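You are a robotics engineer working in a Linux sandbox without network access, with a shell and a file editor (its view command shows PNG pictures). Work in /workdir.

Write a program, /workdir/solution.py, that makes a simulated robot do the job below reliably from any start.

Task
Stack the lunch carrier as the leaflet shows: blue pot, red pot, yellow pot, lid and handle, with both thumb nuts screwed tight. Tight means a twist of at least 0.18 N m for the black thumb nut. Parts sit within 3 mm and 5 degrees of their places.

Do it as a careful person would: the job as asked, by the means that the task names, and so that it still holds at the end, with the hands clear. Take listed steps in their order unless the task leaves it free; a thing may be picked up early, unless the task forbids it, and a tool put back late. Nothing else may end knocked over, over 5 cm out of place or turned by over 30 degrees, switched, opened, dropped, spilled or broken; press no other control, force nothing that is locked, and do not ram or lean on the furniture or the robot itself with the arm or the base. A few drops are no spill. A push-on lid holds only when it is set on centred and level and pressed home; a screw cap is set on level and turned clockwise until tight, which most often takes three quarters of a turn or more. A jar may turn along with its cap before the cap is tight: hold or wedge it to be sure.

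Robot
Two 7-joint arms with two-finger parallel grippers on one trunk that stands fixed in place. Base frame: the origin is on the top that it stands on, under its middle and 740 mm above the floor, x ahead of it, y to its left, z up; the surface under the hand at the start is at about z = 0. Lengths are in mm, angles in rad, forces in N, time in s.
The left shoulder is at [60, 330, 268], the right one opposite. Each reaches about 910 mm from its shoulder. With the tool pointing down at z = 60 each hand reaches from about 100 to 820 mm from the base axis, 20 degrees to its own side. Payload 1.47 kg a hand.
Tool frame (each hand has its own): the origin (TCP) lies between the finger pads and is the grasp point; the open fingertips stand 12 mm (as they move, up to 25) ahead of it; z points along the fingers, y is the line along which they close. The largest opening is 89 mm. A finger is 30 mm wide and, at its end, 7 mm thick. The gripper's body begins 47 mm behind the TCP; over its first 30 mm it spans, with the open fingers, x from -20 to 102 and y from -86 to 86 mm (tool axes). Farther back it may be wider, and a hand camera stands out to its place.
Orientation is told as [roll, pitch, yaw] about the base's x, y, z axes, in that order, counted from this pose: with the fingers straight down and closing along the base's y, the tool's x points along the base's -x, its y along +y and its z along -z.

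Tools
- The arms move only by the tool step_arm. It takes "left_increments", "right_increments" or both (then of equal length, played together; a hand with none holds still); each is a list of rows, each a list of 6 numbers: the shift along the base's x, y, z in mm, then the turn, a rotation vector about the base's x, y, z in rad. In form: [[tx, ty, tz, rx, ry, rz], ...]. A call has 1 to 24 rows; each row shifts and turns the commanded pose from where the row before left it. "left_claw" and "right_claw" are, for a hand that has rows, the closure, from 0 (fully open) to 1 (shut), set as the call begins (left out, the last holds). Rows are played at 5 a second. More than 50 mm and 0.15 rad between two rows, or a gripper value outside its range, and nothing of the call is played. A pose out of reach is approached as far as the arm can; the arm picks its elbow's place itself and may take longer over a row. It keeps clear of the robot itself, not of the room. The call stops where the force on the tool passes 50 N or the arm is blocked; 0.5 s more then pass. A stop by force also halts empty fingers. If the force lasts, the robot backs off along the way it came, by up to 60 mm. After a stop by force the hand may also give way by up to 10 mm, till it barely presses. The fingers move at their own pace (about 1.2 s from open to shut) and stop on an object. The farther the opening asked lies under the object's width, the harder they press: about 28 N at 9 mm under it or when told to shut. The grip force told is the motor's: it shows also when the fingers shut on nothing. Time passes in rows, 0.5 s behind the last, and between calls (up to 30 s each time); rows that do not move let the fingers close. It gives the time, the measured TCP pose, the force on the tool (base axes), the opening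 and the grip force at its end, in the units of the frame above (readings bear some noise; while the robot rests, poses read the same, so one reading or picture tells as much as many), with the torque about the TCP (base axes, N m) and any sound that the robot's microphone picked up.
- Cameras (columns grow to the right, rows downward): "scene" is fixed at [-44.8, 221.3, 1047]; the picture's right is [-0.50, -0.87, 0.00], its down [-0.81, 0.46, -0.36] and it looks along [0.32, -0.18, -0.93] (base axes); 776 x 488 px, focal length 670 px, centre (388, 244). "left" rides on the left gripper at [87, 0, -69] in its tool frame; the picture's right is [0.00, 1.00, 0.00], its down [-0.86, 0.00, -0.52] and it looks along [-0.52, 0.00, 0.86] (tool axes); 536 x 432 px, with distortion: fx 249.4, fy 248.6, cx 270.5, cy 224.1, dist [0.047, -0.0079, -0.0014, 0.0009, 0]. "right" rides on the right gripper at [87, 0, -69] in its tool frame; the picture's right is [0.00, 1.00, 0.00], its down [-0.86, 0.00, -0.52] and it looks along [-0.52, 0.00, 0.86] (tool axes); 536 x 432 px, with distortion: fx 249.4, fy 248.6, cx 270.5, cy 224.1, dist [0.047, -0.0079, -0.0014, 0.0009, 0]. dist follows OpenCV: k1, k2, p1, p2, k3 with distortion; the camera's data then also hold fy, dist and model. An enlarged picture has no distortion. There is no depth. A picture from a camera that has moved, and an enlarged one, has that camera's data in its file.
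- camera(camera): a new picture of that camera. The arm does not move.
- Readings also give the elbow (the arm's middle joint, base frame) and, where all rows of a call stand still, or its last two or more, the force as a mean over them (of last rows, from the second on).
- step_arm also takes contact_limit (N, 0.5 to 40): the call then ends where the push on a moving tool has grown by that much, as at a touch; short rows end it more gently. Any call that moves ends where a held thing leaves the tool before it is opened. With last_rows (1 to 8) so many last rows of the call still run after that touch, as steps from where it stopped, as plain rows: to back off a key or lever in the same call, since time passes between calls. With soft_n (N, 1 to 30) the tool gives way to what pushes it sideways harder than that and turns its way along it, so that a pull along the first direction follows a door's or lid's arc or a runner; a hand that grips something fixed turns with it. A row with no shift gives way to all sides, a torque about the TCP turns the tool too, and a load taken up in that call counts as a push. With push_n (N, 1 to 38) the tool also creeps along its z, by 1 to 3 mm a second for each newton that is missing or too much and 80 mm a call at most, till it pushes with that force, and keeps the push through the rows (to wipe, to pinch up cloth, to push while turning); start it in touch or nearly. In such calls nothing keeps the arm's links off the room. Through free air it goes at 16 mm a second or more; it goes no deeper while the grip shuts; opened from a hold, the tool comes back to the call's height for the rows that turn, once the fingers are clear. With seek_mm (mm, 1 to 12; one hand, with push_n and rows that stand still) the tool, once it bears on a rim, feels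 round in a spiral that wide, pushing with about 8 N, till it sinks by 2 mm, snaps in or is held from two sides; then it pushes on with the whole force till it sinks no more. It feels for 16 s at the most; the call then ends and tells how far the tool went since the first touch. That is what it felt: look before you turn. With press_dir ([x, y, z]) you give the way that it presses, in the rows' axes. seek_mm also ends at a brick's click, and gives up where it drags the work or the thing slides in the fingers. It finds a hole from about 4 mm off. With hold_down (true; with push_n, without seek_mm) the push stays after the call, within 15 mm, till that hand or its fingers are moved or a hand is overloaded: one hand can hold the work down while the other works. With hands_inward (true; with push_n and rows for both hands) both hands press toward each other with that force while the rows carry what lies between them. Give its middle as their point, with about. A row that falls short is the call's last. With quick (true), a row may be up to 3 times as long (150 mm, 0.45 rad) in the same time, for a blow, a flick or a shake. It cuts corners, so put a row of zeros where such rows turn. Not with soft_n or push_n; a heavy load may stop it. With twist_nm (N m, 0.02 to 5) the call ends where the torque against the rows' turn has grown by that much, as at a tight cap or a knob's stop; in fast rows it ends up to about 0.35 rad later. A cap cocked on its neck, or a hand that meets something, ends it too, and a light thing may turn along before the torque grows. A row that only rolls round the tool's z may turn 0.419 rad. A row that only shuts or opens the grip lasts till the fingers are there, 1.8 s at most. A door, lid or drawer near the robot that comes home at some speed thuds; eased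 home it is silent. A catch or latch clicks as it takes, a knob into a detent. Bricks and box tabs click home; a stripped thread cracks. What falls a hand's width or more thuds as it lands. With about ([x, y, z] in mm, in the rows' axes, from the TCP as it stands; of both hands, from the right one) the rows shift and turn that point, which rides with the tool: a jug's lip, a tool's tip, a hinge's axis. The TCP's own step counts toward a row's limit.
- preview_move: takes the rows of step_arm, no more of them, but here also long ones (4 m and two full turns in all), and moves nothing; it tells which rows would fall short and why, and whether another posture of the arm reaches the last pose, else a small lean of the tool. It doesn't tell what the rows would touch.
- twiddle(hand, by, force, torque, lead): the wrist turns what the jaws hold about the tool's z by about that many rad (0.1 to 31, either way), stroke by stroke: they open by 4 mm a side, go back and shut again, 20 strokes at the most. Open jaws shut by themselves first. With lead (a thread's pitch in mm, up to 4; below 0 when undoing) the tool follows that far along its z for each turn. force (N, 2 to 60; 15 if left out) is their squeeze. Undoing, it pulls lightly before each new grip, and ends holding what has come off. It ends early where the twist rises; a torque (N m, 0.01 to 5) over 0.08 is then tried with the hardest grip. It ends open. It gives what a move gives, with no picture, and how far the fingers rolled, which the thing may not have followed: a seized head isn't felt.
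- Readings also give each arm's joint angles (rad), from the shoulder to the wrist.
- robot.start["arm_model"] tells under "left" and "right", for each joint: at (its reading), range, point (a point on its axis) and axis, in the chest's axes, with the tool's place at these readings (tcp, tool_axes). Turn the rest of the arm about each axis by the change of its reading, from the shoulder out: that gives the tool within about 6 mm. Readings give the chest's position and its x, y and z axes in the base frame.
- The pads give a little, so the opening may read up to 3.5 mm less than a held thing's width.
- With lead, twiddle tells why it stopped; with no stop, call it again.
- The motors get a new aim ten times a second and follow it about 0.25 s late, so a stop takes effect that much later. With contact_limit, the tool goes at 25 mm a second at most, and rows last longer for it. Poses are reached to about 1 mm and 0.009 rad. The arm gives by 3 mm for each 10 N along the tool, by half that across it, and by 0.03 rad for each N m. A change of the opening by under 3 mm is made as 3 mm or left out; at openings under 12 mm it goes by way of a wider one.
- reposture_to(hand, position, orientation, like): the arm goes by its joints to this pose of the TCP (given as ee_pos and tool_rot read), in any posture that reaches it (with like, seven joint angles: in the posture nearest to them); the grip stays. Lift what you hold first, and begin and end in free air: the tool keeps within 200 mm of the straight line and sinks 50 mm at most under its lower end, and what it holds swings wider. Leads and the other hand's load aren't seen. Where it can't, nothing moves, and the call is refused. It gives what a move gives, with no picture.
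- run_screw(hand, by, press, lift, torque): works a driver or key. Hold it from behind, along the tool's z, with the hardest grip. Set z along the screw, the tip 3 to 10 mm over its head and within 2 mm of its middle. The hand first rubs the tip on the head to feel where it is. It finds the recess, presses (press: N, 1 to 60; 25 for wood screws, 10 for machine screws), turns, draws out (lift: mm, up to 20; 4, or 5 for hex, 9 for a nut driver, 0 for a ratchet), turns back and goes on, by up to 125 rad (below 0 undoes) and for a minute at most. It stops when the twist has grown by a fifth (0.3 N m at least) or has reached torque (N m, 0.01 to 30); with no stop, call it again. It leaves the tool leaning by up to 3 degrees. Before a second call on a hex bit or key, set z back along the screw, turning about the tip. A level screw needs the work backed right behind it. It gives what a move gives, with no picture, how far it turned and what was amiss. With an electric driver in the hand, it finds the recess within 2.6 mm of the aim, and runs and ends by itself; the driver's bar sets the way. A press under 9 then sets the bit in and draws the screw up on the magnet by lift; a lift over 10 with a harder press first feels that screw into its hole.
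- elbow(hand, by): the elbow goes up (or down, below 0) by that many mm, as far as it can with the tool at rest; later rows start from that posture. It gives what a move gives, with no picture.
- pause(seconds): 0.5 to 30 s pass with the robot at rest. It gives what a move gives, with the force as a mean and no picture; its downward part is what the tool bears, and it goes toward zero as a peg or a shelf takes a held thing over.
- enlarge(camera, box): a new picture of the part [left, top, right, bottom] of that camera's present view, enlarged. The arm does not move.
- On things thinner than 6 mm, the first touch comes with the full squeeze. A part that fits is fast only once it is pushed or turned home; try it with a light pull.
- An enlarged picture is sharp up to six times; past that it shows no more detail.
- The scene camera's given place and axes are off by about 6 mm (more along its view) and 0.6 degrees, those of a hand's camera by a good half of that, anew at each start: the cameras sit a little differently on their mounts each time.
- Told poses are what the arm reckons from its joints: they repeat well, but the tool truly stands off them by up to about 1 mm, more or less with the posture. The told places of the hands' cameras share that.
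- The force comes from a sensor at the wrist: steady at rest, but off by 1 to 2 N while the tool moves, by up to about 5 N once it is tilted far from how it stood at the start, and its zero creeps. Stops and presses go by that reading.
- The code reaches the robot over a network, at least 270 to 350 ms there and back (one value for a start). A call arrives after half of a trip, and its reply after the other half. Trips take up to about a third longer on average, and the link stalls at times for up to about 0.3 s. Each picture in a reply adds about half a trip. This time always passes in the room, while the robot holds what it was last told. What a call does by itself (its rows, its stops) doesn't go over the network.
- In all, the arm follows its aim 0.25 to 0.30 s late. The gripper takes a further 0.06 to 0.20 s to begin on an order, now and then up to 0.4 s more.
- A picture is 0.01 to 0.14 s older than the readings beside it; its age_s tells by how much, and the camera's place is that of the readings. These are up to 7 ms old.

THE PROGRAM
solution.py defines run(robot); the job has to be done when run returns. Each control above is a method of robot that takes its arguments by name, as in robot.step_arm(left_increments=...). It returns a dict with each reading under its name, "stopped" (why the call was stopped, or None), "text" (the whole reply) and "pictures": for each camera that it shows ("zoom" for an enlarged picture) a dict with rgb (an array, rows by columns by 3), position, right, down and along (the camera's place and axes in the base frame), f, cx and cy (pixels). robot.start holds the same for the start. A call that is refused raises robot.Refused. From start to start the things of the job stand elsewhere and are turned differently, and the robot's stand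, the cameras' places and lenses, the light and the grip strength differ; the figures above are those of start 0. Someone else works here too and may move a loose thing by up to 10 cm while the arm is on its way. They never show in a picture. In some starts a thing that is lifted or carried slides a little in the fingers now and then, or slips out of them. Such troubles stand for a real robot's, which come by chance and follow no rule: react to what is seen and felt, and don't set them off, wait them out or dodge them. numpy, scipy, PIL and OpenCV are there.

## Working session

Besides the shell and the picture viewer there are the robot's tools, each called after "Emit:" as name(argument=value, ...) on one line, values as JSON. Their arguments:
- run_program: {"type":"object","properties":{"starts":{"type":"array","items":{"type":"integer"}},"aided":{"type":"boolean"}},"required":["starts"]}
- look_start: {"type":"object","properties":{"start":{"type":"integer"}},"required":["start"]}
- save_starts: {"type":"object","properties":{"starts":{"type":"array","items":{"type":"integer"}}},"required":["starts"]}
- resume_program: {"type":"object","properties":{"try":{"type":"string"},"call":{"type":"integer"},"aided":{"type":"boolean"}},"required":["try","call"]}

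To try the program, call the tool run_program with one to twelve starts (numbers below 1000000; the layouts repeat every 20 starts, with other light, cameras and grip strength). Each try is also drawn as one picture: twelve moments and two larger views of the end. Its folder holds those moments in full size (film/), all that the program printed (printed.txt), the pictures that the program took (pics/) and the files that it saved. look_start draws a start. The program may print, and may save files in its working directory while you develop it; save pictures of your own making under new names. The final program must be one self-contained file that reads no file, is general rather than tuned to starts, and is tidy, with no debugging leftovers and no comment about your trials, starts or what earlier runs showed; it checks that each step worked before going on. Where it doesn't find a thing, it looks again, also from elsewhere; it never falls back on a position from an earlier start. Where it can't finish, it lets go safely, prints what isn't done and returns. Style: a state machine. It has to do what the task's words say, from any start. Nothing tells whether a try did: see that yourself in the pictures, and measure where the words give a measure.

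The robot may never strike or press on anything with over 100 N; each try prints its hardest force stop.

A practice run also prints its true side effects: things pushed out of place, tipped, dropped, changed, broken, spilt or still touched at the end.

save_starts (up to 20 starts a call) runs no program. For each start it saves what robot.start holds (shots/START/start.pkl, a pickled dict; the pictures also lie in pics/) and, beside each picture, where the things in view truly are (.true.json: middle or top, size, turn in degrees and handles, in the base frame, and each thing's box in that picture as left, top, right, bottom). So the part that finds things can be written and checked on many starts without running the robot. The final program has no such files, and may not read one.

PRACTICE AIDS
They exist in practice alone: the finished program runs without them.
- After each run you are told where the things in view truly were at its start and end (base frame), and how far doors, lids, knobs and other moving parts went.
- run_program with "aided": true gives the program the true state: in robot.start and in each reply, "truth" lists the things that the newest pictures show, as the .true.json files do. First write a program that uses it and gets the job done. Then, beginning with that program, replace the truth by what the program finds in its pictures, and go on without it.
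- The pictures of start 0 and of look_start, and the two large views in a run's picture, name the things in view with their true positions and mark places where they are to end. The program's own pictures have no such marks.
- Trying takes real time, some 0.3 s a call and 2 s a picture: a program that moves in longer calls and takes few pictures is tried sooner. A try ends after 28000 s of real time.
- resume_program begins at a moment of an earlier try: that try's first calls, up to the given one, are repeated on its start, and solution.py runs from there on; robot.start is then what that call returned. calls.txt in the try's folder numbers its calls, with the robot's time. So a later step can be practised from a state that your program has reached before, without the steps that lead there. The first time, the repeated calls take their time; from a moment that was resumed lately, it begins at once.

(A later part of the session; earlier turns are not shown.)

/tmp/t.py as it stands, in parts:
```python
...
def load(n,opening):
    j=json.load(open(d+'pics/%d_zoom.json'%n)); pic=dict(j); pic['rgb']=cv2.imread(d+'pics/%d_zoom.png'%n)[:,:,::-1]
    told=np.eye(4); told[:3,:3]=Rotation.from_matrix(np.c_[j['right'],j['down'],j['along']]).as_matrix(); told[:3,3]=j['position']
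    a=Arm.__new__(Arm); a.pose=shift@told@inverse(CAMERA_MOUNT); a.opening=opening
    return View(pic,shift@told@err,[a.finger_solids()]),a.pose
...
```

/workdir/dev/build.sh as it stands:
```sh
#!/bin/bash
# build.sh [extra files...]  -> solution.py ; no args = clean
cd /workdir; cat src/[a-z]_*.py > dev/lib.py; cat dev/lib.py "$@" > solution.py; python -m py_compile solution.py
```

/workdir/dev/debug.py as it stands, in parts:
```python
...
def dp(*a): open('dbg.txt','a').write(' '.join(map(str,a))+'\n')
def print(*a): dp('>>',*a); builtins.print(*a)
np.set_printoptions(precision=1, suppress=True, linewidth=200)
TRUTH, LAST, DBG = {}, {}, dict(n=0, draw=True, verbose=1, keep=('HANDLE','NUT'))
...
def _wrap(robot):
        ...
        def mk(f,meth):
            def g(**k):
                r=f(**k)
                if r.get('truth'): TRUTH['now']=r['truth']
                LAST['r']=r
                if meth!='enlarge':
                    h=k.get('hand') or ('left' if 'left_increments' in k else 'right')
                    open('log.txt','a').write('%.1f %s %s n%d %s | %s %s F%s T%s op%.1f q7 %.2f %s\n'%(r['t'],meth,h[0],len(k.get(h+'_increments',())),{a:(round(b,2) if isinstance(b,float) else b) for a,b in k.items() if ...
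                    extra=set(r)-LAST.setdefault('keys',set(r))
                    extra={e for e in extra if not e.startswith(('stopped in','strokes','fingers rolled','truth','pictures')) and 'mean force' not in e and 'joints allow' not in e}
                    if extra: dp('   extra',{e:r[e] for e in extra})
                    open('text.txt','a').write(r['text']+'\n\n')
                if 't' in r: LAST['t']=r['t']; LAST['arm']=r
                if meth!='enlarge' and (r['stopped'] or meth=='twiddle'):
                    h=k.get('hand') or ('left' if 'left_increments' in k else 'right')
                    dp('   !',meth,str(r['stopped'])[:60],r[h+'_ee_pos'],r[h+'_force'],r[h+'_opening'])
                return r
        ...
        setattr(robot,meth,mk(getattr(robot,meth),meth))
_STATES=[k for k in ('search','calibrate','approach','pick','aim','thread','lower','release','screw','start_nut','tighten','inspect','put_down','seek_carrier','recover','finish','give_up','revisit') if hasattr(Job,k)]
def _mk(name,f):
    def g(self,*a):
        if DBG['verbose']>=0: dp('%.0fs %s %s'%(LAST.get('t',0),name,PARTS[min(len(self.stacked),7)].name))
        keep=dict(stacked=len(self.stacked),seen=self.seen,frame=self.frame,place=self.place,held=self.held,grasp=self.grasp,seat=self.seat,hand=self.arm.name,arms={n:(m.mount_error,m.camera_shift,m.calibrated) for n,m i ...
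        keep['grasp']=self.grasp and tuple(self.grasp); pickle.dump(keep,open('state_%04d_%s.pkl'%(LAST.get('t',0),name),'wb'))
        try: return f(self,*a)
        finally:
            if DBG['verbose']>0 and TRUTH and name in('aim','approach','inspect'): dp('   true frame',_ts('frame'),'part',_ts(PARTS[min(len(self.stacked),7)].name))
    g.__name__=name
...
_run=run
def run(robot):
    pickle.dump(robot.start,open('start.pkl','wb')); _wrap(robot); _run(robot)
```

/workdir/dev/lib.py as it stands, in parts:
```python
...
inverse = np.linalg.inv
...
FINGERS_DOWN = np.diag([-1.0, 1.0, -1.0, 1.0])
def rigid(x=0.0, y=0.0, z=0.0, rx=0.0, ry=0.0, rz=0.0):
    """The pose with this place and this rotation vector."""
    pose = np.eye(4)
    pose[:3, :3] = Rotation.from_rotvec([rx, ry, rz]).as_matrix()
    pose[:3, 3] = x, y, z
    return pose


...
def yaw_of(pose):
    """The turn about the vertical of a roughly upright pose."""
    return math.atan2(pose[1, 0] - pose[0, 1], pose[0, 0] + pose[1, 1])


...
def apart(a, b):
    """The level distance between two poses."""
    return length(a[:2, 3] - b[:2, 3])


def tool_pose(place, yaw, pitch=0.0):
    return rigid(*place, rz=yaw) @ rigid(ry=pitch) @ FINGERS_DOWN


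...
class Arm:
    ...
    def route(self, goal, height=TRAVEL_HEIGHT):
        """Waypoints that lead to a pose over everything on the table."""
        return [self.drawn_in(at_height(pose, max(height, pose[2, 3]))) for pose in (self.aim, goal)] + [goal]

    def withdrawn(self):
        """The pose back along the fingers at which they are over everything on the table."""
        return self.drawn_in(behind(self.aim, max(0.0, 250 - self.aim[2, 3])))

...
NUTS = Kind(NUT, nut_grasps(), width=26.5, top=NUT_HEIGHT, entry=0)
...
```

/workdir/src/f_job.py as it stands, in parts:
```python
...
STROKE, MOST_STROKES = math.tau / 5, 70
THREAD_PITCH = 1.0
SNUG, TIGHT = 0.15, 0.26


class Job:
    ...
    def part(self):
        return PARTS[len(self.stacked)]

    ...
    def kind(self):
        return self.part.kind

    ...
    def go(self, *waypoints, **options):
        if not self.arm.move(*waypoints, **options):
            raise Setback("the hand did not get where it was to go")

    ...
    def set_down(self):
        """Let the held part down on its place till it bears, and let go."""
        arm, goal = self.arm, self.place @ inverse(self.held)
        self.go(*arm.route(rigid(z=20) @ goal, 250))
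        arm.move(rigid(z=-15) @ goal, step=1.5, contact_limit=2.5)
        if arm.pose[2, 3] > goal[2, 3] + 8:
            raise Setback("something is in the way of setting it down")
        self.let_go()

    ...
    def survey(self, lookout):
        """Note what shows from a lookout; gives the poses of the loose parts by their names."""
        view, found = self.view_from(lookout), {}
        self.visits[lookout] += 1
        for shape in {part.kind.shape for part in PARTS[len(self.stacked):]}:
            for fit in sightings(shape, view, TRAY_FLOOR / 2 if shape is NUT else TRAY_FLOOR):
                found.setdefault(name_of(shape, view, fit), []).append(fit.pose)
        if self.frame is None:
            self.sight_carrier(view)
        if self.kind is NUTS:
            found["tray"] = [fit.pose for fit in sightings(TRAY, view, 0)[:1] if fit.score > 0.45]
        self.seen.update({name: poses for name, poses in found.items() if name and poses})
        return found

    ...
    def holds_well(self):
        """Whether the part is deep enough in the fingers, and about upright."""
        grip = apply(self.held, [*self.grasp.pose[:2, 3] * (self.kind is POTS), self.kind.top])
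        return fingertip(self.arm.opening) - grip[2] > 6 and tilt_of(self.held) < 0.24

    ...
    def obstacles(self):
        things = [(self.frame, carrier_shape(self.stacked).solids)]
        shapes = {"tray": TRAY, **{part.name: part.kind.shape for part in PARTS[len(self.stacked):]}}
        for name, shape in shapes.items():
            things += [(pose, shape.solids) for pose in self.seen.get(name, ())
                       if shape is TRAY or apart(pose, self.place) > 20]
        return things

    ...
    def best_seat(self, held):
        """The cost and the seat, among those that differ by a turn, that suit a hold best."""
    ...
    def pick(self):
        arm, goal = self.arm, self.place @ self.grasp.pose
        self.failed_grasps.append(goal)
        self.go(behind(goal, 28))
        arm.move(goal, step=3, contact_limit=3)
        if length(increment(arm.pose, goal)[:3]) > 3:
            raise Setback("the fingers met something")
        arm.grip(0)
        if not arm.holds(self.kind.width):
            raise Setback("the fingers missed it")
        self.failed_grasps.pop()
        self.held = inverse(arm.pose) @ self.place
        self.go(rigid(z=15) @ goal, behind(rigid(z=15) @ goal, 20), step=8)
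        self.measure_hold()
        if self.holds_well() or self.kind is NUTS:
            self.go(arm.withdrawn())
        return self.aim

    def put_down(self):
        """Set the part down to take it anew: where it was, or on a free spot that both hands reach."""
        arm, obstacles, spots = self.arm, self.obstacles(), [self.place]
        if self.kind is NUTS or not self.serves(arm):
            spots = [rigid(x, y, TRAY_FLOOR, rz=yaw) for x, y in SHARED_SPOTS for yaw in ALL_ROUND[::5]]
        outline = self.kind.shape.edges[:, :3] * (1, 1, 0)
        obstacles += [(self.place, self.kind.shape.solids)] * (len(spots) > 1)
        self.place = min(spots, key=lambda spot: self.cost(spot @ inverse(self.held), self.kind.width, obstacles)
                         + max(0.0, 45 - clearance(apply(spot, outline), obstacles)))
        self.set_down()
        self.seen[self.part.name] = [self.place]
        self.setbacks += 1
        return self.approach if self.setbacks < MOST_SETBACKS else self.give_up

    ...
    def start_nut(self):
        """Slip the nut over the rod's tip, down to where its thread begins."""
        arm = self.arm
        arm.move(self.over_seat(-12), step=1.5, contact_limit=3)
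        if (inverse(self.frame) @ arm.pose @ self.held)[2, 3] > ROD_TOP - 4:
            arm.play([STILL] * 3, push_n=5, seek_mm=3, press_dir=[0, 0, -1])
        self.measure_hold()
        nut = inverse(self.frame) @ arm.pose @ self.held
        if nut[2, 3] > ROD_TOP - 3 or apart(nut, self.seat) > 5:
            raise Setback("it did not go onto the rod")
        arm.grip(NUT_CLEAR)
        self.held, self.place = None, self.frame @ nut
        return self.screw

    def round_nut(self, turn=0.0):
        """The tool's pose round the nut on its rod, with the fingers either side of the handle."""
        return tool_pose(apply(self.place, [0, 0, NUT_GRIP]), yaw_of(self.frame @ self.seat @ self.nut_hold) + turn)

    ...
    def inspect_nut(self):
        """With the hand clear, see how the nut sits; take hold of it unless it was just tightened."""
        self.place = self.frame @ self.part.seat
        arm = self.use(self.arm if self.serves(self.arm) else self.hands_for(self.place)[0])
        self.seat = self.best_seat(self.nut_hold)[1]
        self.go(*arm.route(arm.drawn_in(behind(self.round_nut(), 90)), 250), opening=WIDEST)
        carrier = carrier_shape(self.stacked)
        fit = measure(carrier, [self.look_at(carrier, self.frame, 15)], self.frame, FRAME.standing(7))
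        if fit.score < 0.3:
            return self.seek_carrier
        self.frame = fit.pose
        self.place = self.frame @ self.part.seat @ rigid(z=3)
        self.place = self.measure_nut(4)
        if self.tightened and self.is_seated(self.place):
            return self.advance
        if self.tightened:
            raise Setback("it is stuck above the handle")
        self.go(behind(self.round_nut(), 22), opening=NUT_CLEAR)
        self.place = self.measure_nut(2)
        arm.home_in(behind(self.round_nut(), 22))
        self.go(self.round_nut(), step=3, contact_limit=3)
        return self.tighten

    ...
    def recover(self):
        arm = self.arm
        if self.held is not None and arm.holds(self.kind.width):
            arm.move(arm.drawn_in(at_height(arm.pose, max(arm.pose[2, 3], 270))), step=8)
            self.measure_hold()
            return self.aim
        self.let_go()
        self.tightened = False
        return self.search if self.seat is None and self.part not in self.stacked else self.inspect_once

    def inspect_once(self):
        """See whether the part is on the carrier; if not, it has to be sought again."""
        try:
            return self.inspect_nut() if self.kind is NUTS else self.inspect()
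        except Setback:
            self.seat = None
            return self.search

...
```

```bash
cd /workdir && python - <<'E'
p='src/f_job.py'; s=open(p).read()
s=s.replace("yaw_of(self.frame @ self.seat @ self.nut_hold) + turn)","yaw_of(self.frame @ self.seat) + turn)")
s=s.replace("self.best_seat(self.nut_hold)[1]","self.best_seat(inverse(tool_pose((0, 0, NUT_GRIP), 0)))[1]")
s=s.replace('''        self.held, self.place = None, self.frame @ nut
''','''        self.held, self.place = None, self.frame @ nut
        self.seat = self.part.seat @ rigid(rz=yaw_of(inverse(self.frame) @ arm.pose @ FINGERS_DOWN))
''')
s=s.replace("if self.seat is None and self.part not in self.stacked else","if self.seat is None else")
s=s.replace('''        except Setback:
            self.seat = None
            return self.search''','''        except Setback:
            return self.search''')
s=s.replace('''        if self.holds_well() or self.kind is NUTS:
            self.go(arm.withdrawn())''','''        if self.kind is NUTS:
            self.go(arm.withdrawn())''')
s=s.replace("self.go(*arm.route(rigid(z=20) @ goal, 250))","self.go(*arm.route(rigid(z=20) @ goal, 250 * (apart(goal, arm.pose) > 30)))")
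s=s.replace('''ALL_ROUND[::5]]
        outline = self.kind.shape.edges[:, :3] * (1, 1, 0)
        obstacles += [(self.place, self.kind.shape.solids)] * (len(spots) > 1)
''','''ALL_ROUND[::5]]
            obstacles.append((self.place, self.kind.shape.solids))
        outline = self.kind.shape.edges[:, :3] * (1, 1, 0)
''')
s=s.replace('''THREAD_PITCH = 1.0
''','''THREAD_PITCH = 1.0
NUT_GRIP, NUT_CLEAR = 29.0, 37.0
''')
open(p,'w').write(s)
p='dev/debug.py'; s=open(p).read()
s=s.replace("'give_up','revisit')","'give_up','inspect_nut')")
s=s.replace("if DBG['verbose']>0 and TRUTH and name in('aim','approach','inspect'):","if DBG['verbose']>0 and TRUTH and name in('aim','approach','inspect','inspect_nut'):")
s=s.replace('''        try: return f(self,*a)
        finally:
''','''        LAST['tw']=[]
        try: return f(self,*a)
        finally:
            if name in('tighten','screw'): dp('   tw',' '.join('%d'%round(100*t) for t in LAST['tw']))
''')
s=s.replace('''                if 't' in r: LAST['t']''','''                if meth=='step_arm': LAST.setdefault('tw',[]).append(r[('left' if 'left_increments' in k else 'right')+'_ft_torque'][2])
                if 't' in r: LAST['t']''')
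s=s.replace('''np.set_printoptions''','''import time; T0=time.time()
np.set_printoptions''')
s=s.replace("_wrap(robot); _run(robot)","_wrap(robot); _run(robot); dp('real %.0f s, cpu %.0f s'%(time.time()-T0,time.process_time()))")
open(p,'w').write(s)
E
dev/build.sh dev/debug.py; python -m pyflakes dev/lib.py 2>&1 | head
```

```text
python3.13: No module named pyflakes
```

Emit:
run_program(starts=[21,23,25,29,31,32,34,37], aided=true)

```text
start 21: the program ran to its end; ended at 620 s after 285 calls; force stops 0; side effects: none; picture: runs/020_start21/film.png
truly, at the start (base frame, mm): lunch carrier frame middle [400.0, 204.0, 88.0], turned 168.0 degrees; blue lunch pot middle [429.0, 459.0, 27.0], turned -85.0 degrees; red lunch pot middle [443.0, -35.0, 27.0], turned -90.0 degrees; yellow lunch pot middle [284.0, 447.0, 27.0], turned -85.0 degrees; white lunch pot lid middle [295.0, -7.0, 21.0], turned -90.0 degrees; carrying handle middle [390.0, -163.0, 41.0], turned 0.0 degrees; black thumb nut middle [344.0, -213.0, 8.0], turned -23.0 degrees; black thumb nut middle [130.0, -80.0, 8.0], turned 19.0 degrees; brown parts tray middle [370.0, -65.0, 9.0], turned -90.0 degrees; lunch carrier leaflet middle [635.0, 195.0, 133.0], turned -90.0 degrees; brown parts tray middle [356.0, 453.0, 7.0], turned -85.0 degrees
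truly, at the end (base frame, mm): lunch carrier frame middle [298.0, 103.0, 95.0], turned 177.0 degrees; blue lunch pot middle [297.0, 94.0, 36.0], turned -3.0 degrees; red lunch pot middle [299.0, 101.0, 75.0], turned -3.0 degrees; yellow lunch pot middle [298.0, 107.0, 115.0], turned 177.0 degrees; white lunch pot lid middle [299.0, 114.0, 146.0], turned 177.0 degrees; carrying handle middle [298.0, 116.0, 168.0], turned 177.0 degrees; black thumb nut middle [344.0, -213.0, 8.0], turned -23.0 degrees; black thumb nut middle [282.0, -72.0, 18.0], turned 89.0 degrees; brown parts tray middle [356.0, 453.0, 7.0], turned -85.0 degrees
nut: it did not go onto the rod
nut: it is not where it was
nut: the carrier is not where it was
nut: the carrier is not where it was
nut: the carrier is not where it was
nut: the carrier is not where it was
nut: the carrier is not where it was
Not done: nut, nut, nut

start 23: the program ran to its end; ended at 938 s after 495 calls; force stops 0; side effects: none; picture: runs/020_start23/film.png
truly, at the start (base frame, mm): lunch carrier frame middle [379.0, 109.0, 88.0], turned -101.0 degrees; blue lunch pot middle [430.0, 355.0, 27.0], turned -91.0 degrees; red lunch pot middle [438.0, -130.0, 27.0], turned -88.0 degrees; yellow lunch pot middle [284.0, 357.0, 27.0], turned -91.0 degrees; white lunch pot lid middle [289.0, -108.0, 21.0], turned -88.0 degrees; carrying handle middle [391.0, -260.0, 41.0], turned 2.0 degrees; black thumb nut middle [124.0, -175.0, 8.0], turned 169.0 degrees; black thumb nut middle [296.0, -196.0, 13.0], turned -172.0 degrees; brown parts tray middle [367.0, -163.0, 9.0], turned -88.0 degrees; lunch carrier leaflet middle [635.0, 95.0, 133.0], turned -90.0 degrees; brown parts tray middle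 [357.0, 356.0, 7.0], turned -91.0 degrees
truly, at the end (base frame, mm): lunch carrier frame middle [376.0, 112.0, 88.0], turned -108.0 degrees; blue lunch pot middle [377.0, 111.0, 28.0], turned -108.0 degrees; red lunch pot middle [377.0, 113.0, 68.0], turned -108.0 degrees; yellow lunch pot middle [376.0, 112.0, 108.0], turned 72.0 degrees; white lunch pot lid middle [377.0, 113.0, 140.0], turned 165.0 degrees; carrying handle middle [376.0, 113.0, 162.0], turned 72.0 degrees; black thumb nut middle [354.0, 42.0, 170.0], turned 81.0 degrees; black thumb nut middle [399.0, 183.0, 169.0], turned 123.0 degrees; brown parts tray middle [357.0, 356.0, 7.0], turned -91.0 degrees
handle: it met a rod's tip
The carrier is stacked and both nuts are tight.

start 25: the program ran to its end; ended at 826 s after 390 calls; force stops 0; side effects: none; picture: runs/020_start25/film.png
truly, at the start (base frame, mm): lunch carrier frame middle [414.0, 177.0, 88.0], turned 0.0 degrees; blue lunch pot middle [419.0, 404.0, 27.0], turned -88.0 degrees; red lunch pot middle [431.0, -89.0, 27.0], turned -86.0 degrees; yellow lunch pot middle [274.0, 456.0, 27.0], turned 99.0 degrees; white lunch pot lid middle [281.0, -71.0, 21.0], turned -86.0 degrees; carrying handle middle [387.0, -220.0, 41.0], turned 4.0 degrees; black thumb nut middle [82.0, -115.0, 8.0], turned 163.0 degrees; black thumb nut middle [249.0, -242.0, 13.0], turned -82.0 degrees; brown parts tray middle [360.0, -124.0, 9.0], turned -86.0 degrees; lunch carrier leaflet middle [634.0, 140.0, 133.0], turned -90.0 degrees; brown parts tray middle [346.0, 401.0, 7.0], turned -88.0 degrees
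truly, at the end (base frame, mm): lunch carrier frame middle [418.0, 177.0, 88.0], turned -1.0 degrees; blue lunch pot middle [419.0, 177.0, 28.0], turned 179.0 degrees; red lunch pot middle [419.0, 178.0, 68.0], turned -1.0 degrees; yellow lunch pot middle [418.0, 177.0, 110.0], turned -1.0 degrees; white lunch pot lid middle [418.0, 178.0, 141.0], turned 165.0 degrees; carrying handle middle [420.0, 177.0, 164.0], turned 179.0 degrees; black thumb nut middle [492.0, 175.0, 169.0], turned -11.0 degrees; black thumb nut middle [284.0, -71.0, 13.0], turned -24.0 degrees; brown parts tray middle [346.0, 401.0, 7.0], turned -88.0 degrees
nut: the fingers met something
nut: the fingers missed it
nut: the fingers missed it
nut: the hand did not get where it was to go
nut: the hand did not get where it was to go
nut: the hand did not get where it was to go
nut: the hand did not get where it was to go
Not done: nut, nut

start 29: the program ran to its end; ended at 1378 s after 701 calls; force stops 0; side effects: none; picture: runs/020_start29/film.png
truly, at the start (base frame, mm): lunch carrier frame middle [339.0, 104.0, 88.0], turned -179.0 degrees; blue lunch pot middle [371.0, 349.0, 27.0], turned -98.0 degrees; red lunch pot middle [393.0, -135.0, 27.0], turned -90.0 degrees; yellow lunch pot middle [226.0, 368.0, 27.0], turned -98.0 degrees; white lunch pot lid middle [245.0, -107.0, 21.0], turned -90.0 degrees; carrying handle middle [340.0, -263.0, 41.0], turned 0.0 degrees; black thumb nut middle [189.0, -274.0, 13.0], turned -116.0 degrees; black thumb nut middle [76.0, -235.0, 8.0], turned -71.0 degrees; lunch carrier leaflet middle [585.0, 95.0, 133.0], turned -90.0 degrees; brown parts tray middle [320.0, -165.0, 9.0], turned -90.0 degrees; brown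 parts tray middle [299.0, 358.0, 7.0], turned -98.0 degrees
truly, at the end (base frame, mm): lunch carrier frame middle [341.0, 104.0, 88.0], turned 180.0 degrees; blue lunch pot middle [340.0, 105.0, 28.0], turned -1.0 degrees; red lunch pot middle [340.0, 105.0, 68.0], turned 0.0 degrees; yellow lunch pot middle [341.0, 105.0, 110.0], turned -180.0 degrees; white lunch pot lid middle [343.0, 106.0, 142.0], turned 162.0 degrees; carrying handle middle [342.0, 104.0, 164.0], turned 180.0 degrees; black thumb nut middle [221.0, -279.0, 18.0], turned -87.0 degrees; black thumb nut middle [415.0, 104.0, 169.0], turned -50.0 degrees; brown parts tray middle [299.0, 358.0, 7.0], turned -98.0 degrees
nut: the fingers met something
nut: the fingers met something
nut: it has slipped out of the fingers
nut: it is not to be seen
nut: it is not to be seen
nut: it is not to be seen
nut: it is not to be seen
nut: it is not to be seen
Not done: nut, nut

start 31: the program ran to its end; ended at 1128 s after 607 calls; force stops 0; side effects: none; picture: runs/020_start31/film.png
truly, at the start (base frame, mm): lunch carrier frame middle [412.0, 153.0, 88.0], turned 4.0 degrees; blue lunch pot middle [423.0, 436.0, 27.0], turned -85.0 degrees; red lunch pot middle [443.0, -85.0, 27.0], turned -90.0 degrees; yellow lunch pot middle [278.0, 424.0, 27.0], turned -85.0 degrees; white lunch pot lid middle [295.0, -57.0, 21.0], turned -90.0 degrees; carrying handle middle [390.0, -213.0, 41.0], turned 0.0 degrees; black thumb nut middle [142.0, -134.0, 8.0], turned -102.0 degrees; black thumb nut middle [61.0, -175.0, 8.0], turned 160.0 degrees; brown parts tray middle [370.0, -115.0, 9.0], turned -90.0 degrees; lunch carrier leaflet middle [635.0, 145.0, 133.0], turned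 -90.0 degrees; brown parts tray middle [350.0, 430.0, 7.0], turned -85.0 degrees
truly, at the end (base frame, mm): lunch carrier frame middle [410.0, 155.0, 88.0], turned -5.0 degrees; blue lunch pot middle [411.0, 156.0, 28.0], turned 175.0 degrees; red lunch pot middle [410.0, 155.0, 68.0], turned -4.0 degrees; yellow lunch pot middle [410.0, 156.0, 108.0], turned 175.0 degrees; white lunch pot lid middle [409.0, 157.0, 140.0], turned 157.0 degrees; carrying handle middle [409.0, 156.0, 162.0], turned 175.0 degrees; black thumb nut middle [336.0, 161.0, 170.0], turned -126.0 degrees; black thumb nut middle [484.0, 149.0, 169.0], turned 122.0 degrees; brown parts tray middle [350.0, 430.0, 7.0], turned -85.0 degrees
nut: it is stuck above the handle
nut: it is stuck above the handle
The carrier is stacked and both nuts are tight.

start 32: the program ran to its end; ended at 991 s after 693 calls; force stops 0; side effects: none; picture: runs/020_start32/film.png
truly, at the start (base frame, mm): lunch carrier frame middle [337.0, 147.0, 88.0], turned 35.0 degrees; blue lunch pot middle [375.0, 406.0, 27.0], turned -86.0 degrees; red lunch pot middle [393.0, -85.0, 27.0], turned -90.0 degrees; yellow lunch pot middle [229.0, 395.0, 27.0], turned -86.0 degrees; white lunch pot lid middle [245.0, -57.0, 21.0], turned -90.0 degrees; carrying handle middle [340.0, -213.0, 41.0], turned 0.0 degrees; black thumb nut middle [76.0, -162.0, 8.0], turned 11.0 degrees; lunch carrier leaflet middle [585.0, 145.0, 133.0], turned -90.0 degrees; brown parts tray middle [320.0, -115.0, 9.0], turned -90.0 degrees; brown parts tray middle [302.0, 401.0, 7.0], turned -86.0 degrees
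truly, at the end (base frame, mm): lunch carrier frame middle [336.0, 147.0, 88.0], turned 35.0 degrees; blue lunch pot middle [337.0, 146.0, 28.0], turned -145.0 degrees; red lunch pot middle [337.0, 148.0, 68.0], turned -144.0 degrees; yellow lunch pot middle [336.0, 147.0, 108.0], turned 35.0 degrees; white lunch pot lid middle [336.0, 147.0, 140.0], turned 158.0 degrees; black thumb nut middle [73.0, -231.0, 8.0], turned -66.0 degrees; brown parts tray middle [302.0, 401.0, 7.0], turned -86.0 degrees
nut: it is out of reach
nut: it is out of reach
nut: it is out of reach
nut: it is out of reach
nut: it is out of reach
nut: it is out of reach
nut: it is out of reach
nut: it is out of reach
nut: it is out of reach
nut: it is out of reach
Not done: nut, nut

start 34: the program ran to its end; ended at 1053 s after 551 calls; force stops 0; side effects: none; picture: runs/020_start34/film.png
truly, at the start (base frame, mm): lunch carrier frame middle [273.0, 158.0, 88.0], turned -165.0 degrees; blue lunch pot middle [413.0, 433.0, 27.0], turned -95.0 degrees; red lunch pot middle [443.0, -85.0, 27.0], turned -90.0 degrees; yellow lunch pot middle [277.0, 437.0, 27.0], turned 84.0 degrees; white lunch pot lid middle [295.0, -57.0, 21.0], turned -90.0 degrees; carrying handle middle [390.0, -213.0, 41.0], turned 0.0 degrees; black thumb nut middle [162.0, -170.0, 8.0], turned -174.0 degrees; black thumb nut middle [315.0, -264.0, 8.0], turned -157.0 degrees; lunch carrier leaflet middle [635.0, 145.0, 133.0], turned -90.0 degrees; brown parts tray middle [370.0, -115.0, 9.0], turned -90.0 degrees; brown parts tray middle [340.0, 439.0, 7.0], turned -95.0 degrees
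truly, at the end (base frame, mm): lunch carrier frame middle [273.0, 159.0, 88.0], turned -168.0 degrees; blue lunch pot middle [272.0, 159.0, 28.0], turned -168.0 degrees; red lunch pot middle [272.0, 159.0, 68.0], turned 12.0 degrees; yellow lunch pot middle [273.0, 159.0, 108.0], turned -168.0 degrees; white lunch pot lid middle [272.0, 159.0, 140.0], turned 162.0 degrees; carrying handle middle [272.0, 159.0, 162.0], turned -168.0 degrees; black thumb nut middle [345.0, 175.0, 169.0], turned -98.0 degrees; black thumb nut middle [200.0, 143.0, 170.0], turned -79.0 degrees; brown parts tray middle [340.0, 439.0, 7.0], turned -95.0 degrees
The carrier is stacked and both nuts are tight.

start 37: the program ran to its end; ended at 1248 s after 679 calls; force stops 0; side effects: none; picture: runs/020_start37/film.png
truly, at the start (base frame, mm): lunch carrier frame middle [406.0, 98.0, 88.0], turned -132.0 degrees; blue lunch pot middle [415.0, 382.0, 27.0], turned -91.0 degrees; red lunch pot middle [443.0, -135.0, 27.0], turned -90.0 degrees; yellow lunch pot middle [255.0, 455.0, 27.0], turned -4.0 degrees; white lunch pot lid middle [295.0, -107.0, 21.0], turned -90.0 degrees; carrying handle middle [390.0, -263.0, 41.0], turned 0.0 degrees; black thumb nut middle [192.0, -204.0, 8.0], turned -25.0 degrees; black thumb nut middle [265.0, -250.0, 13.0], turned 63.0 degrees; lunch carrier leaflet middle [633.0, 77.0, 133.0], turned -90.0 degrees; brown parts tray middle [370.0, -165.0, 9.0], turned -90.0 degrees; brown parts tray middle [342.0, 384.0, 7.0], turned -91.0 degrees
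truly, at the end (base frame, mm): lunch carrier frame middle [402.0, 99.0, 88.0], turned -139.0 degrees; blue lunch pot middle [403.0, 100.0, 28.0], turned -139.0 degrees; red lunch pot middle [402.0, 100.0, 68.0], turned -139.0 degrees; yellow lunch pot middle [402.0, 99.0, 108.0], turned 41.0 degrees; white lunch pot lid middle [402.0, 99.0, 140.0], turned 155.0 degrees; carrying handle middle [402.0, 100.0, 162.0], turned 41.0 degrees; black thumb nut middle [458.0, 148.0, 169.0], turned 10.0 degrees; black thumb nut middle [346.0, 51.0, 170.0], turned 177.0 degrees; brown parts tray middle [342.0, 386.0, 7.0], turned -92.0 degrees
nut: it is stuck above the handle
nut: it is stuck above the handle
nut: it is stuck above the handle
nut: it is stuck above the handle
nut: it is stuck above the handle
nut: it is stuck above the handle
nut: it is stuck above the handle
nut: it is stuck above the handle
Not done: nut
```

```bash
cd /workdir
tail -qn1 runs/020_start*/dbg.txt; sed -n '/search nut/,$p' runs/020_start21/dbg.txt | cut -c1-190 | head -60
```

```text
real 793 s, cpu 135 s
real 1523 s, cpu 111 s
real 1133 s, cpu 94 s
real 2260 s, cpu 165 s
real 1994 s, cpu 117 s
real 1534 s, cpu 134 s
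real 1845 s, cpu 103 s
real 2013 s, cpu 145 s
375s search nut
379s approach nut
   m51 NUT [130.5 -80.3   0.5]/55.1/t0.0 sc 0.72 n 121  [344,-213,8]/-23/t0 [130,-80,8]/19/t0
   true frame [400,204,88]/168/t0 part [344,-213,8]/-23/t0 [130,-80,8]/19/t0
386s pick nut
   m52 NUT [129.1 -80.5  35.3]/55.4/t1.8 sc 0.67 n 110  [344,-213,8]/-23/t0 [130,-80,42]/19/t0
   slid [ 1.2  0.8 -0.3  0.2  2.1  1.5] held [ 1.   0.1 27.6] open 26.0
397s aim nut
   m53 carrier [402.6 204.3  -0.9]/168.0/t0.5 sc 0.46 n 744 [0.47, 0.45] 
   m54 NUT [329.2 219.9 211.1]/46.9/t2.7 sc 0.63 n 110  [344,-213,8]/-23/t0 [329,220,218]/11/t3
   slid [-0.6  0.   0.3 -0.2 -2.2 -0.1] held [ 0.4  0.1 27.9] open 26.0
   m55 FRAME [400.5 204.1  -2.9]/167.3/t0.3 sc 0.43 n 299 [0.43, 0.4, 0.46] 
   m56 NUT [327.2 221.  182.6]/45.5/t0.6 sc 0.61 n 106  [344,-213,8]/-23/t0 [327,221,190]/9/t1
   slid [-0.3  0.1 -2.4 -0.1 -0.1  0.2] held [ 0.1  0.2 25.4] open 25.5
   true frame [400,204,88]/168/t0 part [344,-213,8]/-23/t0 [327,221,189]/10/t1
419s start_nut nut
   ! step_arm stopped in row 7 (right hand): the force on the tool changed [327.7, 220.8, 200.2] [0.5, -0.7, -0.5] 25.5
   extra {'the right tool went since the first touch': [-9.3, -2.3, -0.3]}
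   m57 NUT [318.1 218.5 168.1]/47.1/t1.3 sc 0.61 n 103  [344,-213,8]/-23/t0 [318,218,175]/10/t0
   slid [ 0.   0.   0.  -1.5  0.7 -0.9] held [ 0.1  0.3 25.4] open 25.5
>> nut: it did not go onto the rod
434s recover nut
   m58 NUT [312.9 220.4 240.2]/44.6/t5.3 sc 0.36 n 106  [344,-213,8]/-23/t0 [317,219,247]/13/t30
   m59 NUT [314.5 219.8 208.4]/41.9/t14.7 sc 0.39 n 97  [344,-213,8]/-23/t0 [317,219,247]/13/t30
   slid [ 0.7  0.9 31.3  2.3 14.1  4.8] held [ 0.9  1.2 56.8] open 26.0
437s aim nut
   true frame [337,216,134]/169/t30 part [344,-213,8]/-23/t0 [317,219,247]/13/t30
437s put_down nut
455s approach nut
   m60 NUT [312.1 -65.6   5. ]/59.6/t0.0 sc 0.10 n 121  [344,-213,8]/-23/t0 [282,-72,18]/89/t90
   true frame [298,103,95]/177/t10 part [344,-213,8]/-23/t0 [282,-72,18]/89/t90
>> nut: it is not where it was
458s recover nut
464s inspect_nut nut
   m61 carrier [384.5 183.7  -1.3]/178.4/t0.3 sc 0.08 n 503  
   true frame [298,103,95]/177/t10 part [344,-213,8]/-23/t0 [282,-72,18]/89/t90
468s seek_carrier nut
>> nut: the carrier is not where it was
487s recover nut
494s inspect_nut nut
   m62 carrier [384.7 184.1  -0.9]/177.5/t0.3 sc 0.07 n 497  
   true frame [298,103,95]/177/t10 part [344,-213,8]/-23/t0 [282,-72,18]/89/t90
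498s seek_carrier nut
>> nut: the carrier is not where it was
517s recover nut
525s inspect_nut nut
   m63 carrier [385.2 183.7  -0.2]/174.9/t0.3 sc 0.08 n 490  
   true frame [298,103,95]/177/t10 part [344,-213,8]/-23/t0 [282,-72,18]/89/t90
528s seek_carrier nut
>> nut: the carrier is not where it was
548s recover nut
556s inspect_nut nut
   m64 carrier [386.6 182.3  -3.4]/175.9/t0.3 sc 0.08 n 497  
   true frame [298,103,95]/177/t10 part [344,-213,8]/-23/t0 [282,-72,18]/89/t90
560s seek_carrier nut
>> nut: the carrier is not where it was
578s recover nut
585s inspect_nut nut
   m65 carrier [385.5 182.7  -2. ]/175.0/t0.3 sc 0.08 n 493  
   true frame [298,103,95]/177/t10 part [344,-213,8]/-23/t0 [282,-72,18]/89/t90
```

View /workdir/runs/020_start21/film.png

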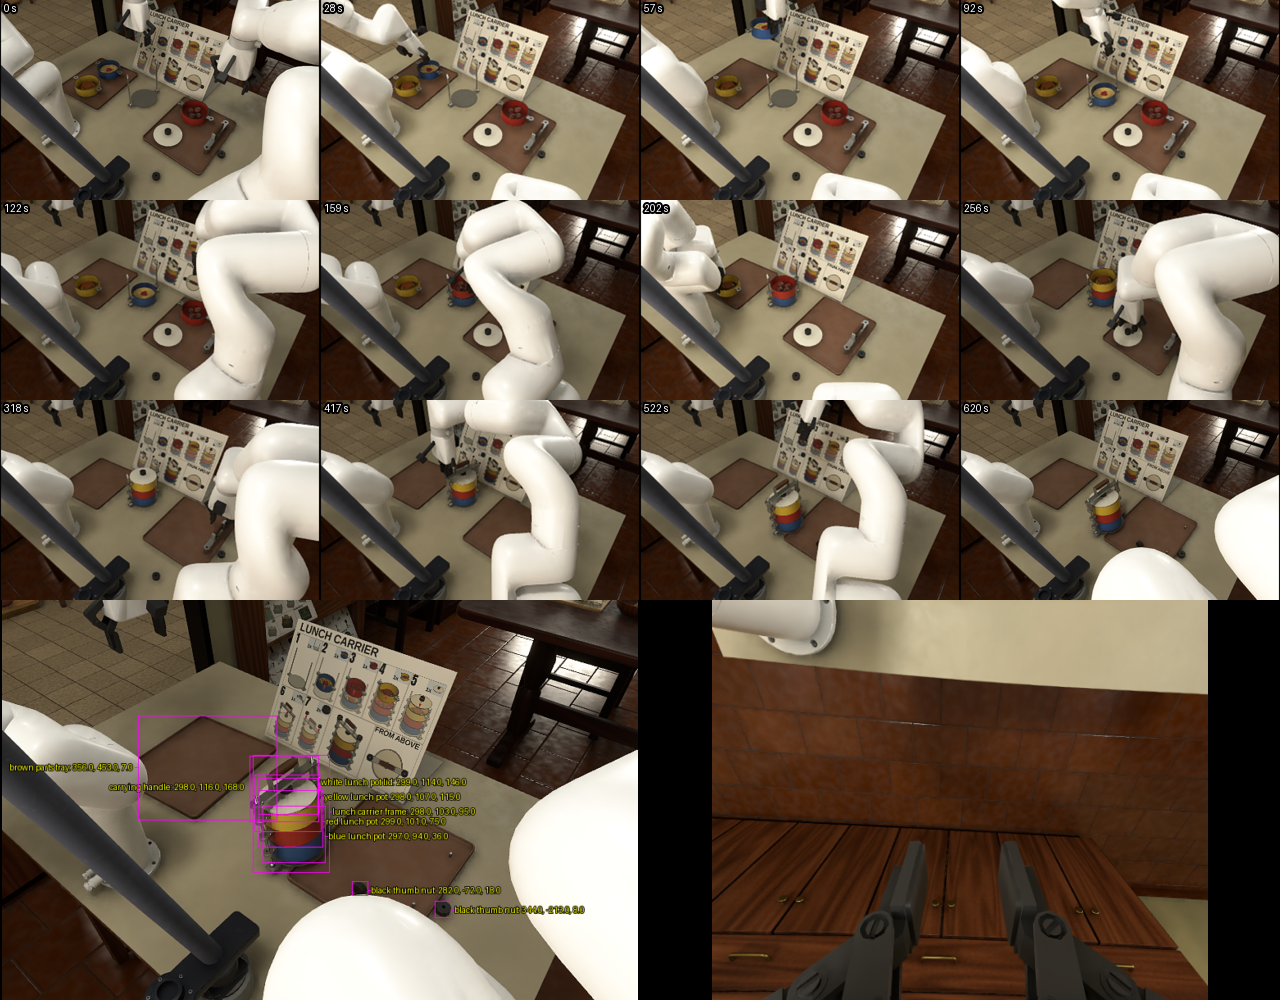

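```bash
cd /workdir && sed -n '/search nut/,$p' runs/020_start25/dbg.txt | grep -v "screw nut\|tw " | cut -c1-170 | sed -n '1,16p;30,90p'
```

```text
360s search nut
365s approach nut
   m49 NUT [  83.1 -114.8    1.3]/126.6/t0.0 sc 0.69 n 121  [82,-115,8]/163/t0 [249,-242,13]/-82/t0
   true frame [414,177,88]/0/t0 part [82,-115,8]/163/t0 [249,-242,13]/-82/t0
381s pick nut
   m50 NUT [  83.3 -113.5   35.2]/127.9/t1.5 sc 0.63 n 104  [82,-114,41]/164/t1 [249,-242,13]/-82/t0
   slid [ 0.7  0.5 -0.2 -0.2  1.9 -3.5] held [ 1.  -0.3 28.4] open 26.1
392s aim nut
   m51 carrier [413.3 177.7   0.1]/-0.7/t0.3 sc 0.52 n 747 [0.52, 0.52] 
   m52 NUT [487.  175.5 211.5]/75.3/t0.4 sc 0.61 n 102  [486,175,217]/111/t2 [249,-242,13]/-82/t0
   slid [-0.4  0.3 -0.5 -0.1 -0.1 -0.1] held [ 0.6 -0.  27.9] open 26.1
   m53 FRAME [414.5 176.8   1.5]/-0.4/t0.0 sc 0.39 n 309 [0.42, 0.39, 0.36] 
   m54 NUT [488.5 176.2 186.3]/74.7/t0.3 sc 0.57 n 109  [488,176,192]/111/t2 [249,-242,13]/-82/t0
   slid [-0.6  0.6  0.4 -0.   0.1  0.1] held [-0.   0.6 28.2] open 26.1
   true frame [414,177,88]/0/t0 part [488,177,192]/111/t2 [249,-242,13]/-82/t0
414s start_nut nut
604s tighten nut
   m64 NUT [492.4 175.  162.8]/70.5/t0.0 sc 0.68 n 123  [492,175,169]/-1/t0 [249,-242,13]/-82/t0
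619s inspect_nut nut
   m65 carrier [418.4 177.9   3.2]/-1.5/t0.5 sc 0.49 n 450  
   m66 NUT [492.7 175.8 163.7]/-11.2/t0.0 sc 0.72 n 119  [492,175,169]/-11/t0 [249,-242,13]/-82/t0
   true frame [418,177,88]/-1/t0 part [492,175,169]/-11/t0 [249,-242,13]/-82/t0
622s search nut
637s approach nut
   m67 NUT [ 248.7 -242.1    4.4]/62.4/t0.0 sc 0.70 n 121  [492,175,169]/-11/t0 [249,-242,13]/-82/t0
   true frame [418,177,88]/-1/t0 part [492,175,169]/-11/t0 [249,-242,13]/-82/t0
648s pick nut
   ! step_arm stopped in row 10 (right hand): the force on the tool change [245.0, -242.1, 36.2] [-0.1, -0.2, -0.8] 38.1
>> nut: the fingers met something
656s recover nut
661s search nut
671s approach nut
   m68 NUT [ 247.5 -240.8    4.7]/170.2/t0.1 sc 0.67 n 124  [492,175,169]/-11/t0 [249,-241,13]/-82/t0
   true frame [418,177,88]/-1/t0 part [492,175,169]/-11/t0 [249,-241,13]/-82/t0
681s pick nut
>> nut: the fingers missed it
692s recover nut
697s search nut
706s approach nut
   m69 NUT [ 247.9 -239.4    5.4]/27.6/t0.1 sc 0.64 n 125  [492,175,169]/-11/t0 [248,-240,13]/-81/t0
   true frame [418,177,88]/-1/t0 part [492,175,169]/-11/t0 [248,-240,13]/-81/t0
714s pick nut
>> nut: the fingers missed it
725s recover nut
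731s search nut
738s approach nut
   m70 NUT [ 247.4 -238.2    4.7]/63.8/t0.1 sc 0.62 n 124  [492,175,169]/-11/t0 [248,-239,13]/-81/t0
   true frame [418,177,88]/-1/t0 part [492,175,169]/-11/t0 [248,-239,13]/-81/t0
747s pick nut
   m71 NUT [ 250.3 -228.3   38.2]/63.5/t0.5 sc 0.60 n 109  [492,175,169]/-11/t0 [251,-229,46]/-82/t1
   slid [ 1.1  0.6 -0.9  0.5  0.4  0.2] held [ 6.9  0.4 31. ] open 26.1
758s aim nut
   true frame [418,177,88]/-1/t0 part [492,175,169]/-11/t0 [271,-145,205]/-82/t0
758s put_down nut
   ! step_arm stopped in row 15 (right hand): the force on the tool change [274.0, -63.9, 35.3] [-0.6, -0.2, -0.5] 26.1
771s approach nut
   m72 NUT [280.7 -71.1   4.5]/118.5/t0.0 sc 0.71 n 121  [492,175,169]/-11/t0 [282,-71,13]/-26/t0
   true frame [418,177,88]/-1/t0 part [492,175,169]/-11/t0 [282,-71,13]/-26/t0
776s pick nut
   m73 NUT [280.6 -71.2  39. ]/120.9/t0.1 sc 0.66 n 109  [492,175,169]/-11/t0 [282,-71,47]/-23/t0
   slid [ 0.2 -0.4  0.2  0.3  0.1 -0.6] held [ 0.3 -0.3 28.1] open 26.1
788s aim nut
   extra {'right hand out of reach, approached as far as the arm can': 'row 1 (row 1: joint 1 at its end (1 is at the shoulder); short by 7.0 mm and 0.105 rad)'}
   true frame [418,177,88]/-1/t0 part [492,175,169]/-11/t0 [344,116,285]/162/t1
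>> nut: the hand did not get where it was to go
794s recover nut
   m74 NUT [344.2 115.6 276.4]/-54.1/t1.6 sc 0.65 n 108  [492,175,169]/-11/t0 [344,116,285]/162/t1
   slid [ 0.9  0.8 -0.5 -0.2  2.1  0. ] held [ 1.2  0.4 27.7] open 26.1
796s aim nut
   extra {'right hand out of reach, approached as far as the arm can': 'row 2 (row 2: joint 1 at its end (1 is at the shoulder); short by 8.0 mm and 0.105 rad)'}
   true frame [418,177,88]/-1/t0 part [492,175,169]/-11/t0 [346,117,285]/161/t1
>> nut: the hand did not get where it was to go
798s recover nut
   m75 NUT [345.4 117.3 276.4]/-54.9/t1.2 sc 0.64 n 111  [492,175,169]/-11/t0 [346,117,285]/161/t1
   slid [-0.1 -0.5 -0.2 -0.1 -0.  -0.3] held [ 1.1 -0.1 27.5] open 26.1
799s aim nut
   extra {'right hand out of reach, approached as far as the arm can': 'row 2 (row 2: joint 1 at its end (1 is at the shoulder); short by 7.0 mm and 0.087 rad)'}
```

```bash
cd /workdir && sed -n '/search nut/,$p' runs/020_start29/dbg.txt | grep -v "screw nut\|tw " | cut -c1-170 | sed -n '1,30p;42,80p'
```

```text
369s search nut
373s approach nut
   m49 NUT [  75.7 -234.5    0.4]/73.3/t0.0 sc 0.61 n 125  [189,-274,13]/-116/t0 [76,-235,8]/-71/t0
   true frame [339,104,88]/-179/t0 part [189,-274,13]/-116/t0 [76,-235,8]/-71/t0
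383s pick nut
   m50 NUT [  80.5 -225.3   32.2]/73.0/t1.1 sc 0.61 n 119  [189,-274,13]/-116/t0 [79,-227,39]/-71/t0
   slid [ 1.1  0.4 -0.7  0.8  1.1  1. ] held [10.9  0.5 32.2] open 27.9
396s aim nut
   true frame [339,104,88]/-179/t0 part [189,-274,13]/-116/t0 [121,-149,201]/-71/t0
396s put_down nut
   ! step_arm stopped in row 15 (right hand): the force on the tool change [277.7, -64.1, 38.8] [-0.2, 0.0, 0.6] 27.9
409s approach nut
   m51 NUT [280.4 -71.7   5.6]/120.7/t0.0 sc 0.72 n 121  [189,-274,13]/-116/t0 [281,-72,13]/-23/t0
   true frame [339,104,88]/-179/t0 part [189,-274,13]/-116/t0 [281,-72,13]/-23/t0
414s pick nut
   m52 NUT [279.9 -72.7  41.1]/120.0/t1.5 sc 0.67 n 108  [189,-274,13]/-116/t0 [280,-72,48]/-22/t0
   slid [-0.2 -0.3  0.2  1.4  0.5  0.5] held [-0.2 -0.  27.1] open 26.0
425s aim nut
   m53 carrier [340.7 104.4  -0.7]/0.7/t0.4 sc 0.43 n 737 [0.42, 0.45] 
   m54 NUT [414.5 106.5 212.3]/-58.2/t2.5 sc 0.63 n 109  [189,-274,13]/-116/t0 [414,107,219]/158/t2
   slid [ 0.8 -0.3 -0.4 -1.2  1.7 -0.9] held [ 0.6 -0.3 26.7] open 26.0
   m55 FRAME [338.5 104.2  -0.3]/1.1/t0.0 sc 0.47 n 270 [0.52, 0.45, 0.45] 
   m56 NUT [412.4 105.9 184.7]/-59.7/t0.1 sc 0.57 n 107  [189,-274,13]/-116/t0 [412,106,192]/157/t2
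   slid [-0.   0.4  0.2  0.1  0.2  0.3] held [ 0.6  0.1 26.9] open 26.0
   true frame [339,104,88]/-179/t0 part [189,-274,13]/-116/t0 [412,106,191]/158/t2
447s start_nut nut
   ! step_arm stopped in row 13 (right hand): the force on the tool change [413.9, 105.3, 195.3] [0.4, 0.7, 0.6] 26.0
   m57 NUT [413.4 105.6 168.6]/-58.8/t1.8 sc 0.62 n 108  [189,-274,13]/-116/t0 [413,105,176]/158/t0
   slid [-0.1 -0.5 -0.2  0.1  1.6 -0.4] held [ 0.5 -0.4 26.7] open 26.0
   m58 NUT [413.1 105.4 168.2]/-58.4/t0.1 sc 0.67 n 123  [189,-274,13]/-116/t0 [413,105,176]/158/t0
767s tighten nut
   m67 NUT [414.8 104.  162.2]/-77.9/t0.0 sc 0.68 n 123  [189,-274,13]/-116/t0 [415,104,169]/30/t0
861s tighten nut
   m68 NUT [414.6 103.8 161.6]/-49.6/t0.1 sc 0.67 n 122  [189,-274,13]/-116/t0 [415,104,169]/-13/t0
925s inspect_nut nut
   m69 carrier [342.7 106.3   3.1]/-1.5/t0.3 sc 0.35 n 471  
   m70 NUT [415.3 104.5 162.7]/-14.5/t0.0 sc 0.71 n 119  [189,-274,13]/-116/t0 [415,104,169]/-50/t0
   true frame [341,104,88]/180/t0 part [189,-274,13]/-116/t0 [415,104,169]/-50/t0
928s search nut
938s approach nut
   m71 NUT [ 189.  -273.6    5.2]/27.9/t0.0 sc 0.67 n 124  [189,-274,13]/-116/t0 [415,104,169]/-50/t0
   true frame [341,104,88]/180/t0 part [189,-274,13]/-116/t0 [415,104,169]/-50/t0
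947s pick nut
   ! step_arm stopped in row 10 (right hand): the force on the tool change [192.4, -269.0, 40.6] [0.2, 0.5, 0.6] 37.6
>> nut: the fingers met something
952s recover nut
958s search nut
994s approach nut
   m72 NUT [ 188.9 -273.6    4.2]/171.9/t0.0 sc 0.72 n 100  [189,-274,13]/-116/t0 [415,104,169]/-50/t0
   true frame [341,104,88]/180/t0 part [189,-274,13]/-116/t0 [415,104,169]/-50/t0
1001s pick nut
   ! step_arm stopped in row 10 (right hand): the force on the tool change [195.3, -277.9, 40.3] [-0.3, 0.2, 1.2] 37.6
>> nut: the fingers met something
1006s recover nut
1012s search nut
1046s approach nut
   m73 NUT [ 188.7 -273.9    5.7]/135.9/t0.0 sc 0.72 n 100  [189,-274,13]/-116/t0 [415,104,169]/-50/t0
   true frame [341,104,88]/180/t0 part [189,-274,13]/-116/t0 [415,104,169]/-50/t0
1058s pick nut
   ! step_arm stopped in row 10 (right hand): the force on the tool change [189.2, -265.5, 40.1] [-0.7, 0.3, 0.8] 38.5
>> nut: it has slipped out of the fingers
1071s recover nut
1077s search nut
>> nut: it is not to be seen
1134s recover nut
1140s search nut
>> nut: it is not to be seen
1192s recover nut
1198s search nut
```

```bash
cd /workdir && python - <<'E'
import json,glob,pickle,numpy as np,sys
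sys.path.insert(0,'dev')
from lib import *
for s in (5,14,17):
    T={}
    for f in glob.glob(f'shots/{s}/pics/*.true.json'):
        d=json.load(open(f)); d=d if isinstance(d,list) else d.get('things',d)
        for t in d: T[t['name']]=t
    print(s,[(k,T[k]['centre'],T[k]['yaw']) for k in T if 'yellow' in k])
for s in (21,23,25,29,31,32,34,37):
    out=[]
    for f in sorted(glob.glob(f'runs/020_start{s}/state_*_pick.pkl')):
        k=pickle.load(open(f,'rb'))
        if k['stacked']>=5: out.append([(np.round(p[:3,3]).tolist(),round(math.degrees(yaw_of(p)))) for p in k['seen'].get('tray',[])])
    print(s,out)
E
sed -n '/search nut/,$p' runs/020_start32/dbg.txt | grep -v "screw nut\|tw \|NUT" | cut -c1-150 | sed -n '1,32p'
```

```text
5 [('yellow lunch pot', [274.0, 456.0, 27.0], 99.0)]
14 [('yellow lunch pot', [277.0, 437.0, 27.0], 84.0)]
17 [('yellow lunch pot', [255.0, 455.0, 27.0], -4.0)]
21 [[([368.0, -66.0, 0.0], 0)]]
23 [[], [([366.0, -163.0, 0.0], 2)], [([366.0, -163.0, 0.0], 2)]]
25 [[([361.0, -123.0, 0.0], 4)], [([357.0, -123.0, -1.0], 4)], [([359.0, -120.0, -1.0], 5)], [([339.0, -101.0, 0.0], 94)], [([357.0, -119.0, -0.0], 3)], [([357.0, -119.0, -0.0], 3)]]
29 [[], [], [], [([322.0, -163.0, 1.0], -1)], [([321.0, -164.0, -0.0], 0)]]
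31 [[([369.0, -115.0, -1.0], 0)], [([369.0, -115.0, -1.0], 0)], [([369.0, -115.0, -1.0], 0)]]
32 [[([342.0, -115.0, -0.0], 0)], [([342.0, -115.0, -0.0], 0)]]
34 [[([369.0, -115.0, 0.0], 0)], [([369.0, -115.0, 0.0], 0)], [([369.0, -115.0, 0.0], 0)]]
37 [[([368.0, -164.0, -0.0], 0)], [([368.0, -164.0, -0.0], 0)], [([368.0, -164.0, -0.0], 0)]]
368s search nut
375s approach nut
   true frame [336,146,88]/36/t0 part [76,-162,8]/11/t0 [73,-231,8]/-66/t0
>> nut: it is out of reach
386s recover nut
397s search nut
402s approach nut
   true frame [336,146,88]/36/t0 part [76,-162,8]/11/t0 [73,-231,8]/-66/t0
>> nut: it is out of reach
412s recover nut
422s search nut
427s approach nut
   true frame [336,146,88]/36/t0 part [76,-162,8]/11/t0
441s pick nut
   slid [ 1.7  1.1 -1.6  0.1  1.2 -0.4] held [11.8 -0.1 30.3] open 27.3
453s aim nut
   true frame [336,146,88]/36/t0 part [172,-164,200]/12/t1
453s put_down nut
   ! step_arm stopped in row 15 (right hand): the force on the tool change [278.6, -66.2, 38.8] [0.0, 0.3, 0.1] 27.3
468s approach nut
   true frame [336,146,88]/36/t0 part [281,-72,13]/121/t0
473s pick nut
   slid [-0.5 -0.   0.2 -0.   2.  -0.7] held [-0.4  0.  27.3] open 27.3
484s aim nut
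   m53 carrier [334.  146.4  -0.1]/35.8/t0.7 sc 0.46 n 735 [0.47, 0.45] 
   slid [-0.5  0.1 -0.3 -0.1 -2.   7.2] held [-0.9  0.1 27. ] open 26.0
   m55 FRAME [335.5 146.7   1.7]/35.6/t0.2 sc 0.41 n 304 [0.37, 0.49, 0.37] 
   slid [ 0.1  0.3  0.2  0.3 -0.1  0.4] held [-0.8  0.5 27.2] open 26.0
   true frame [336,146,88]/36/t0 part [396,191,193]/-23/t1
506s start_nut nut
   ! step_arm stopped in row 14 (right hand): the force on the tool change [396.0, 191.1, 196.5] [0.1, 0.0, 0.8] 26.0
   slid [ 0.7 -0.1 -0.3  0.2  1.9 -0. ] held [-0.1  0.3 26.9] open 26.0
```

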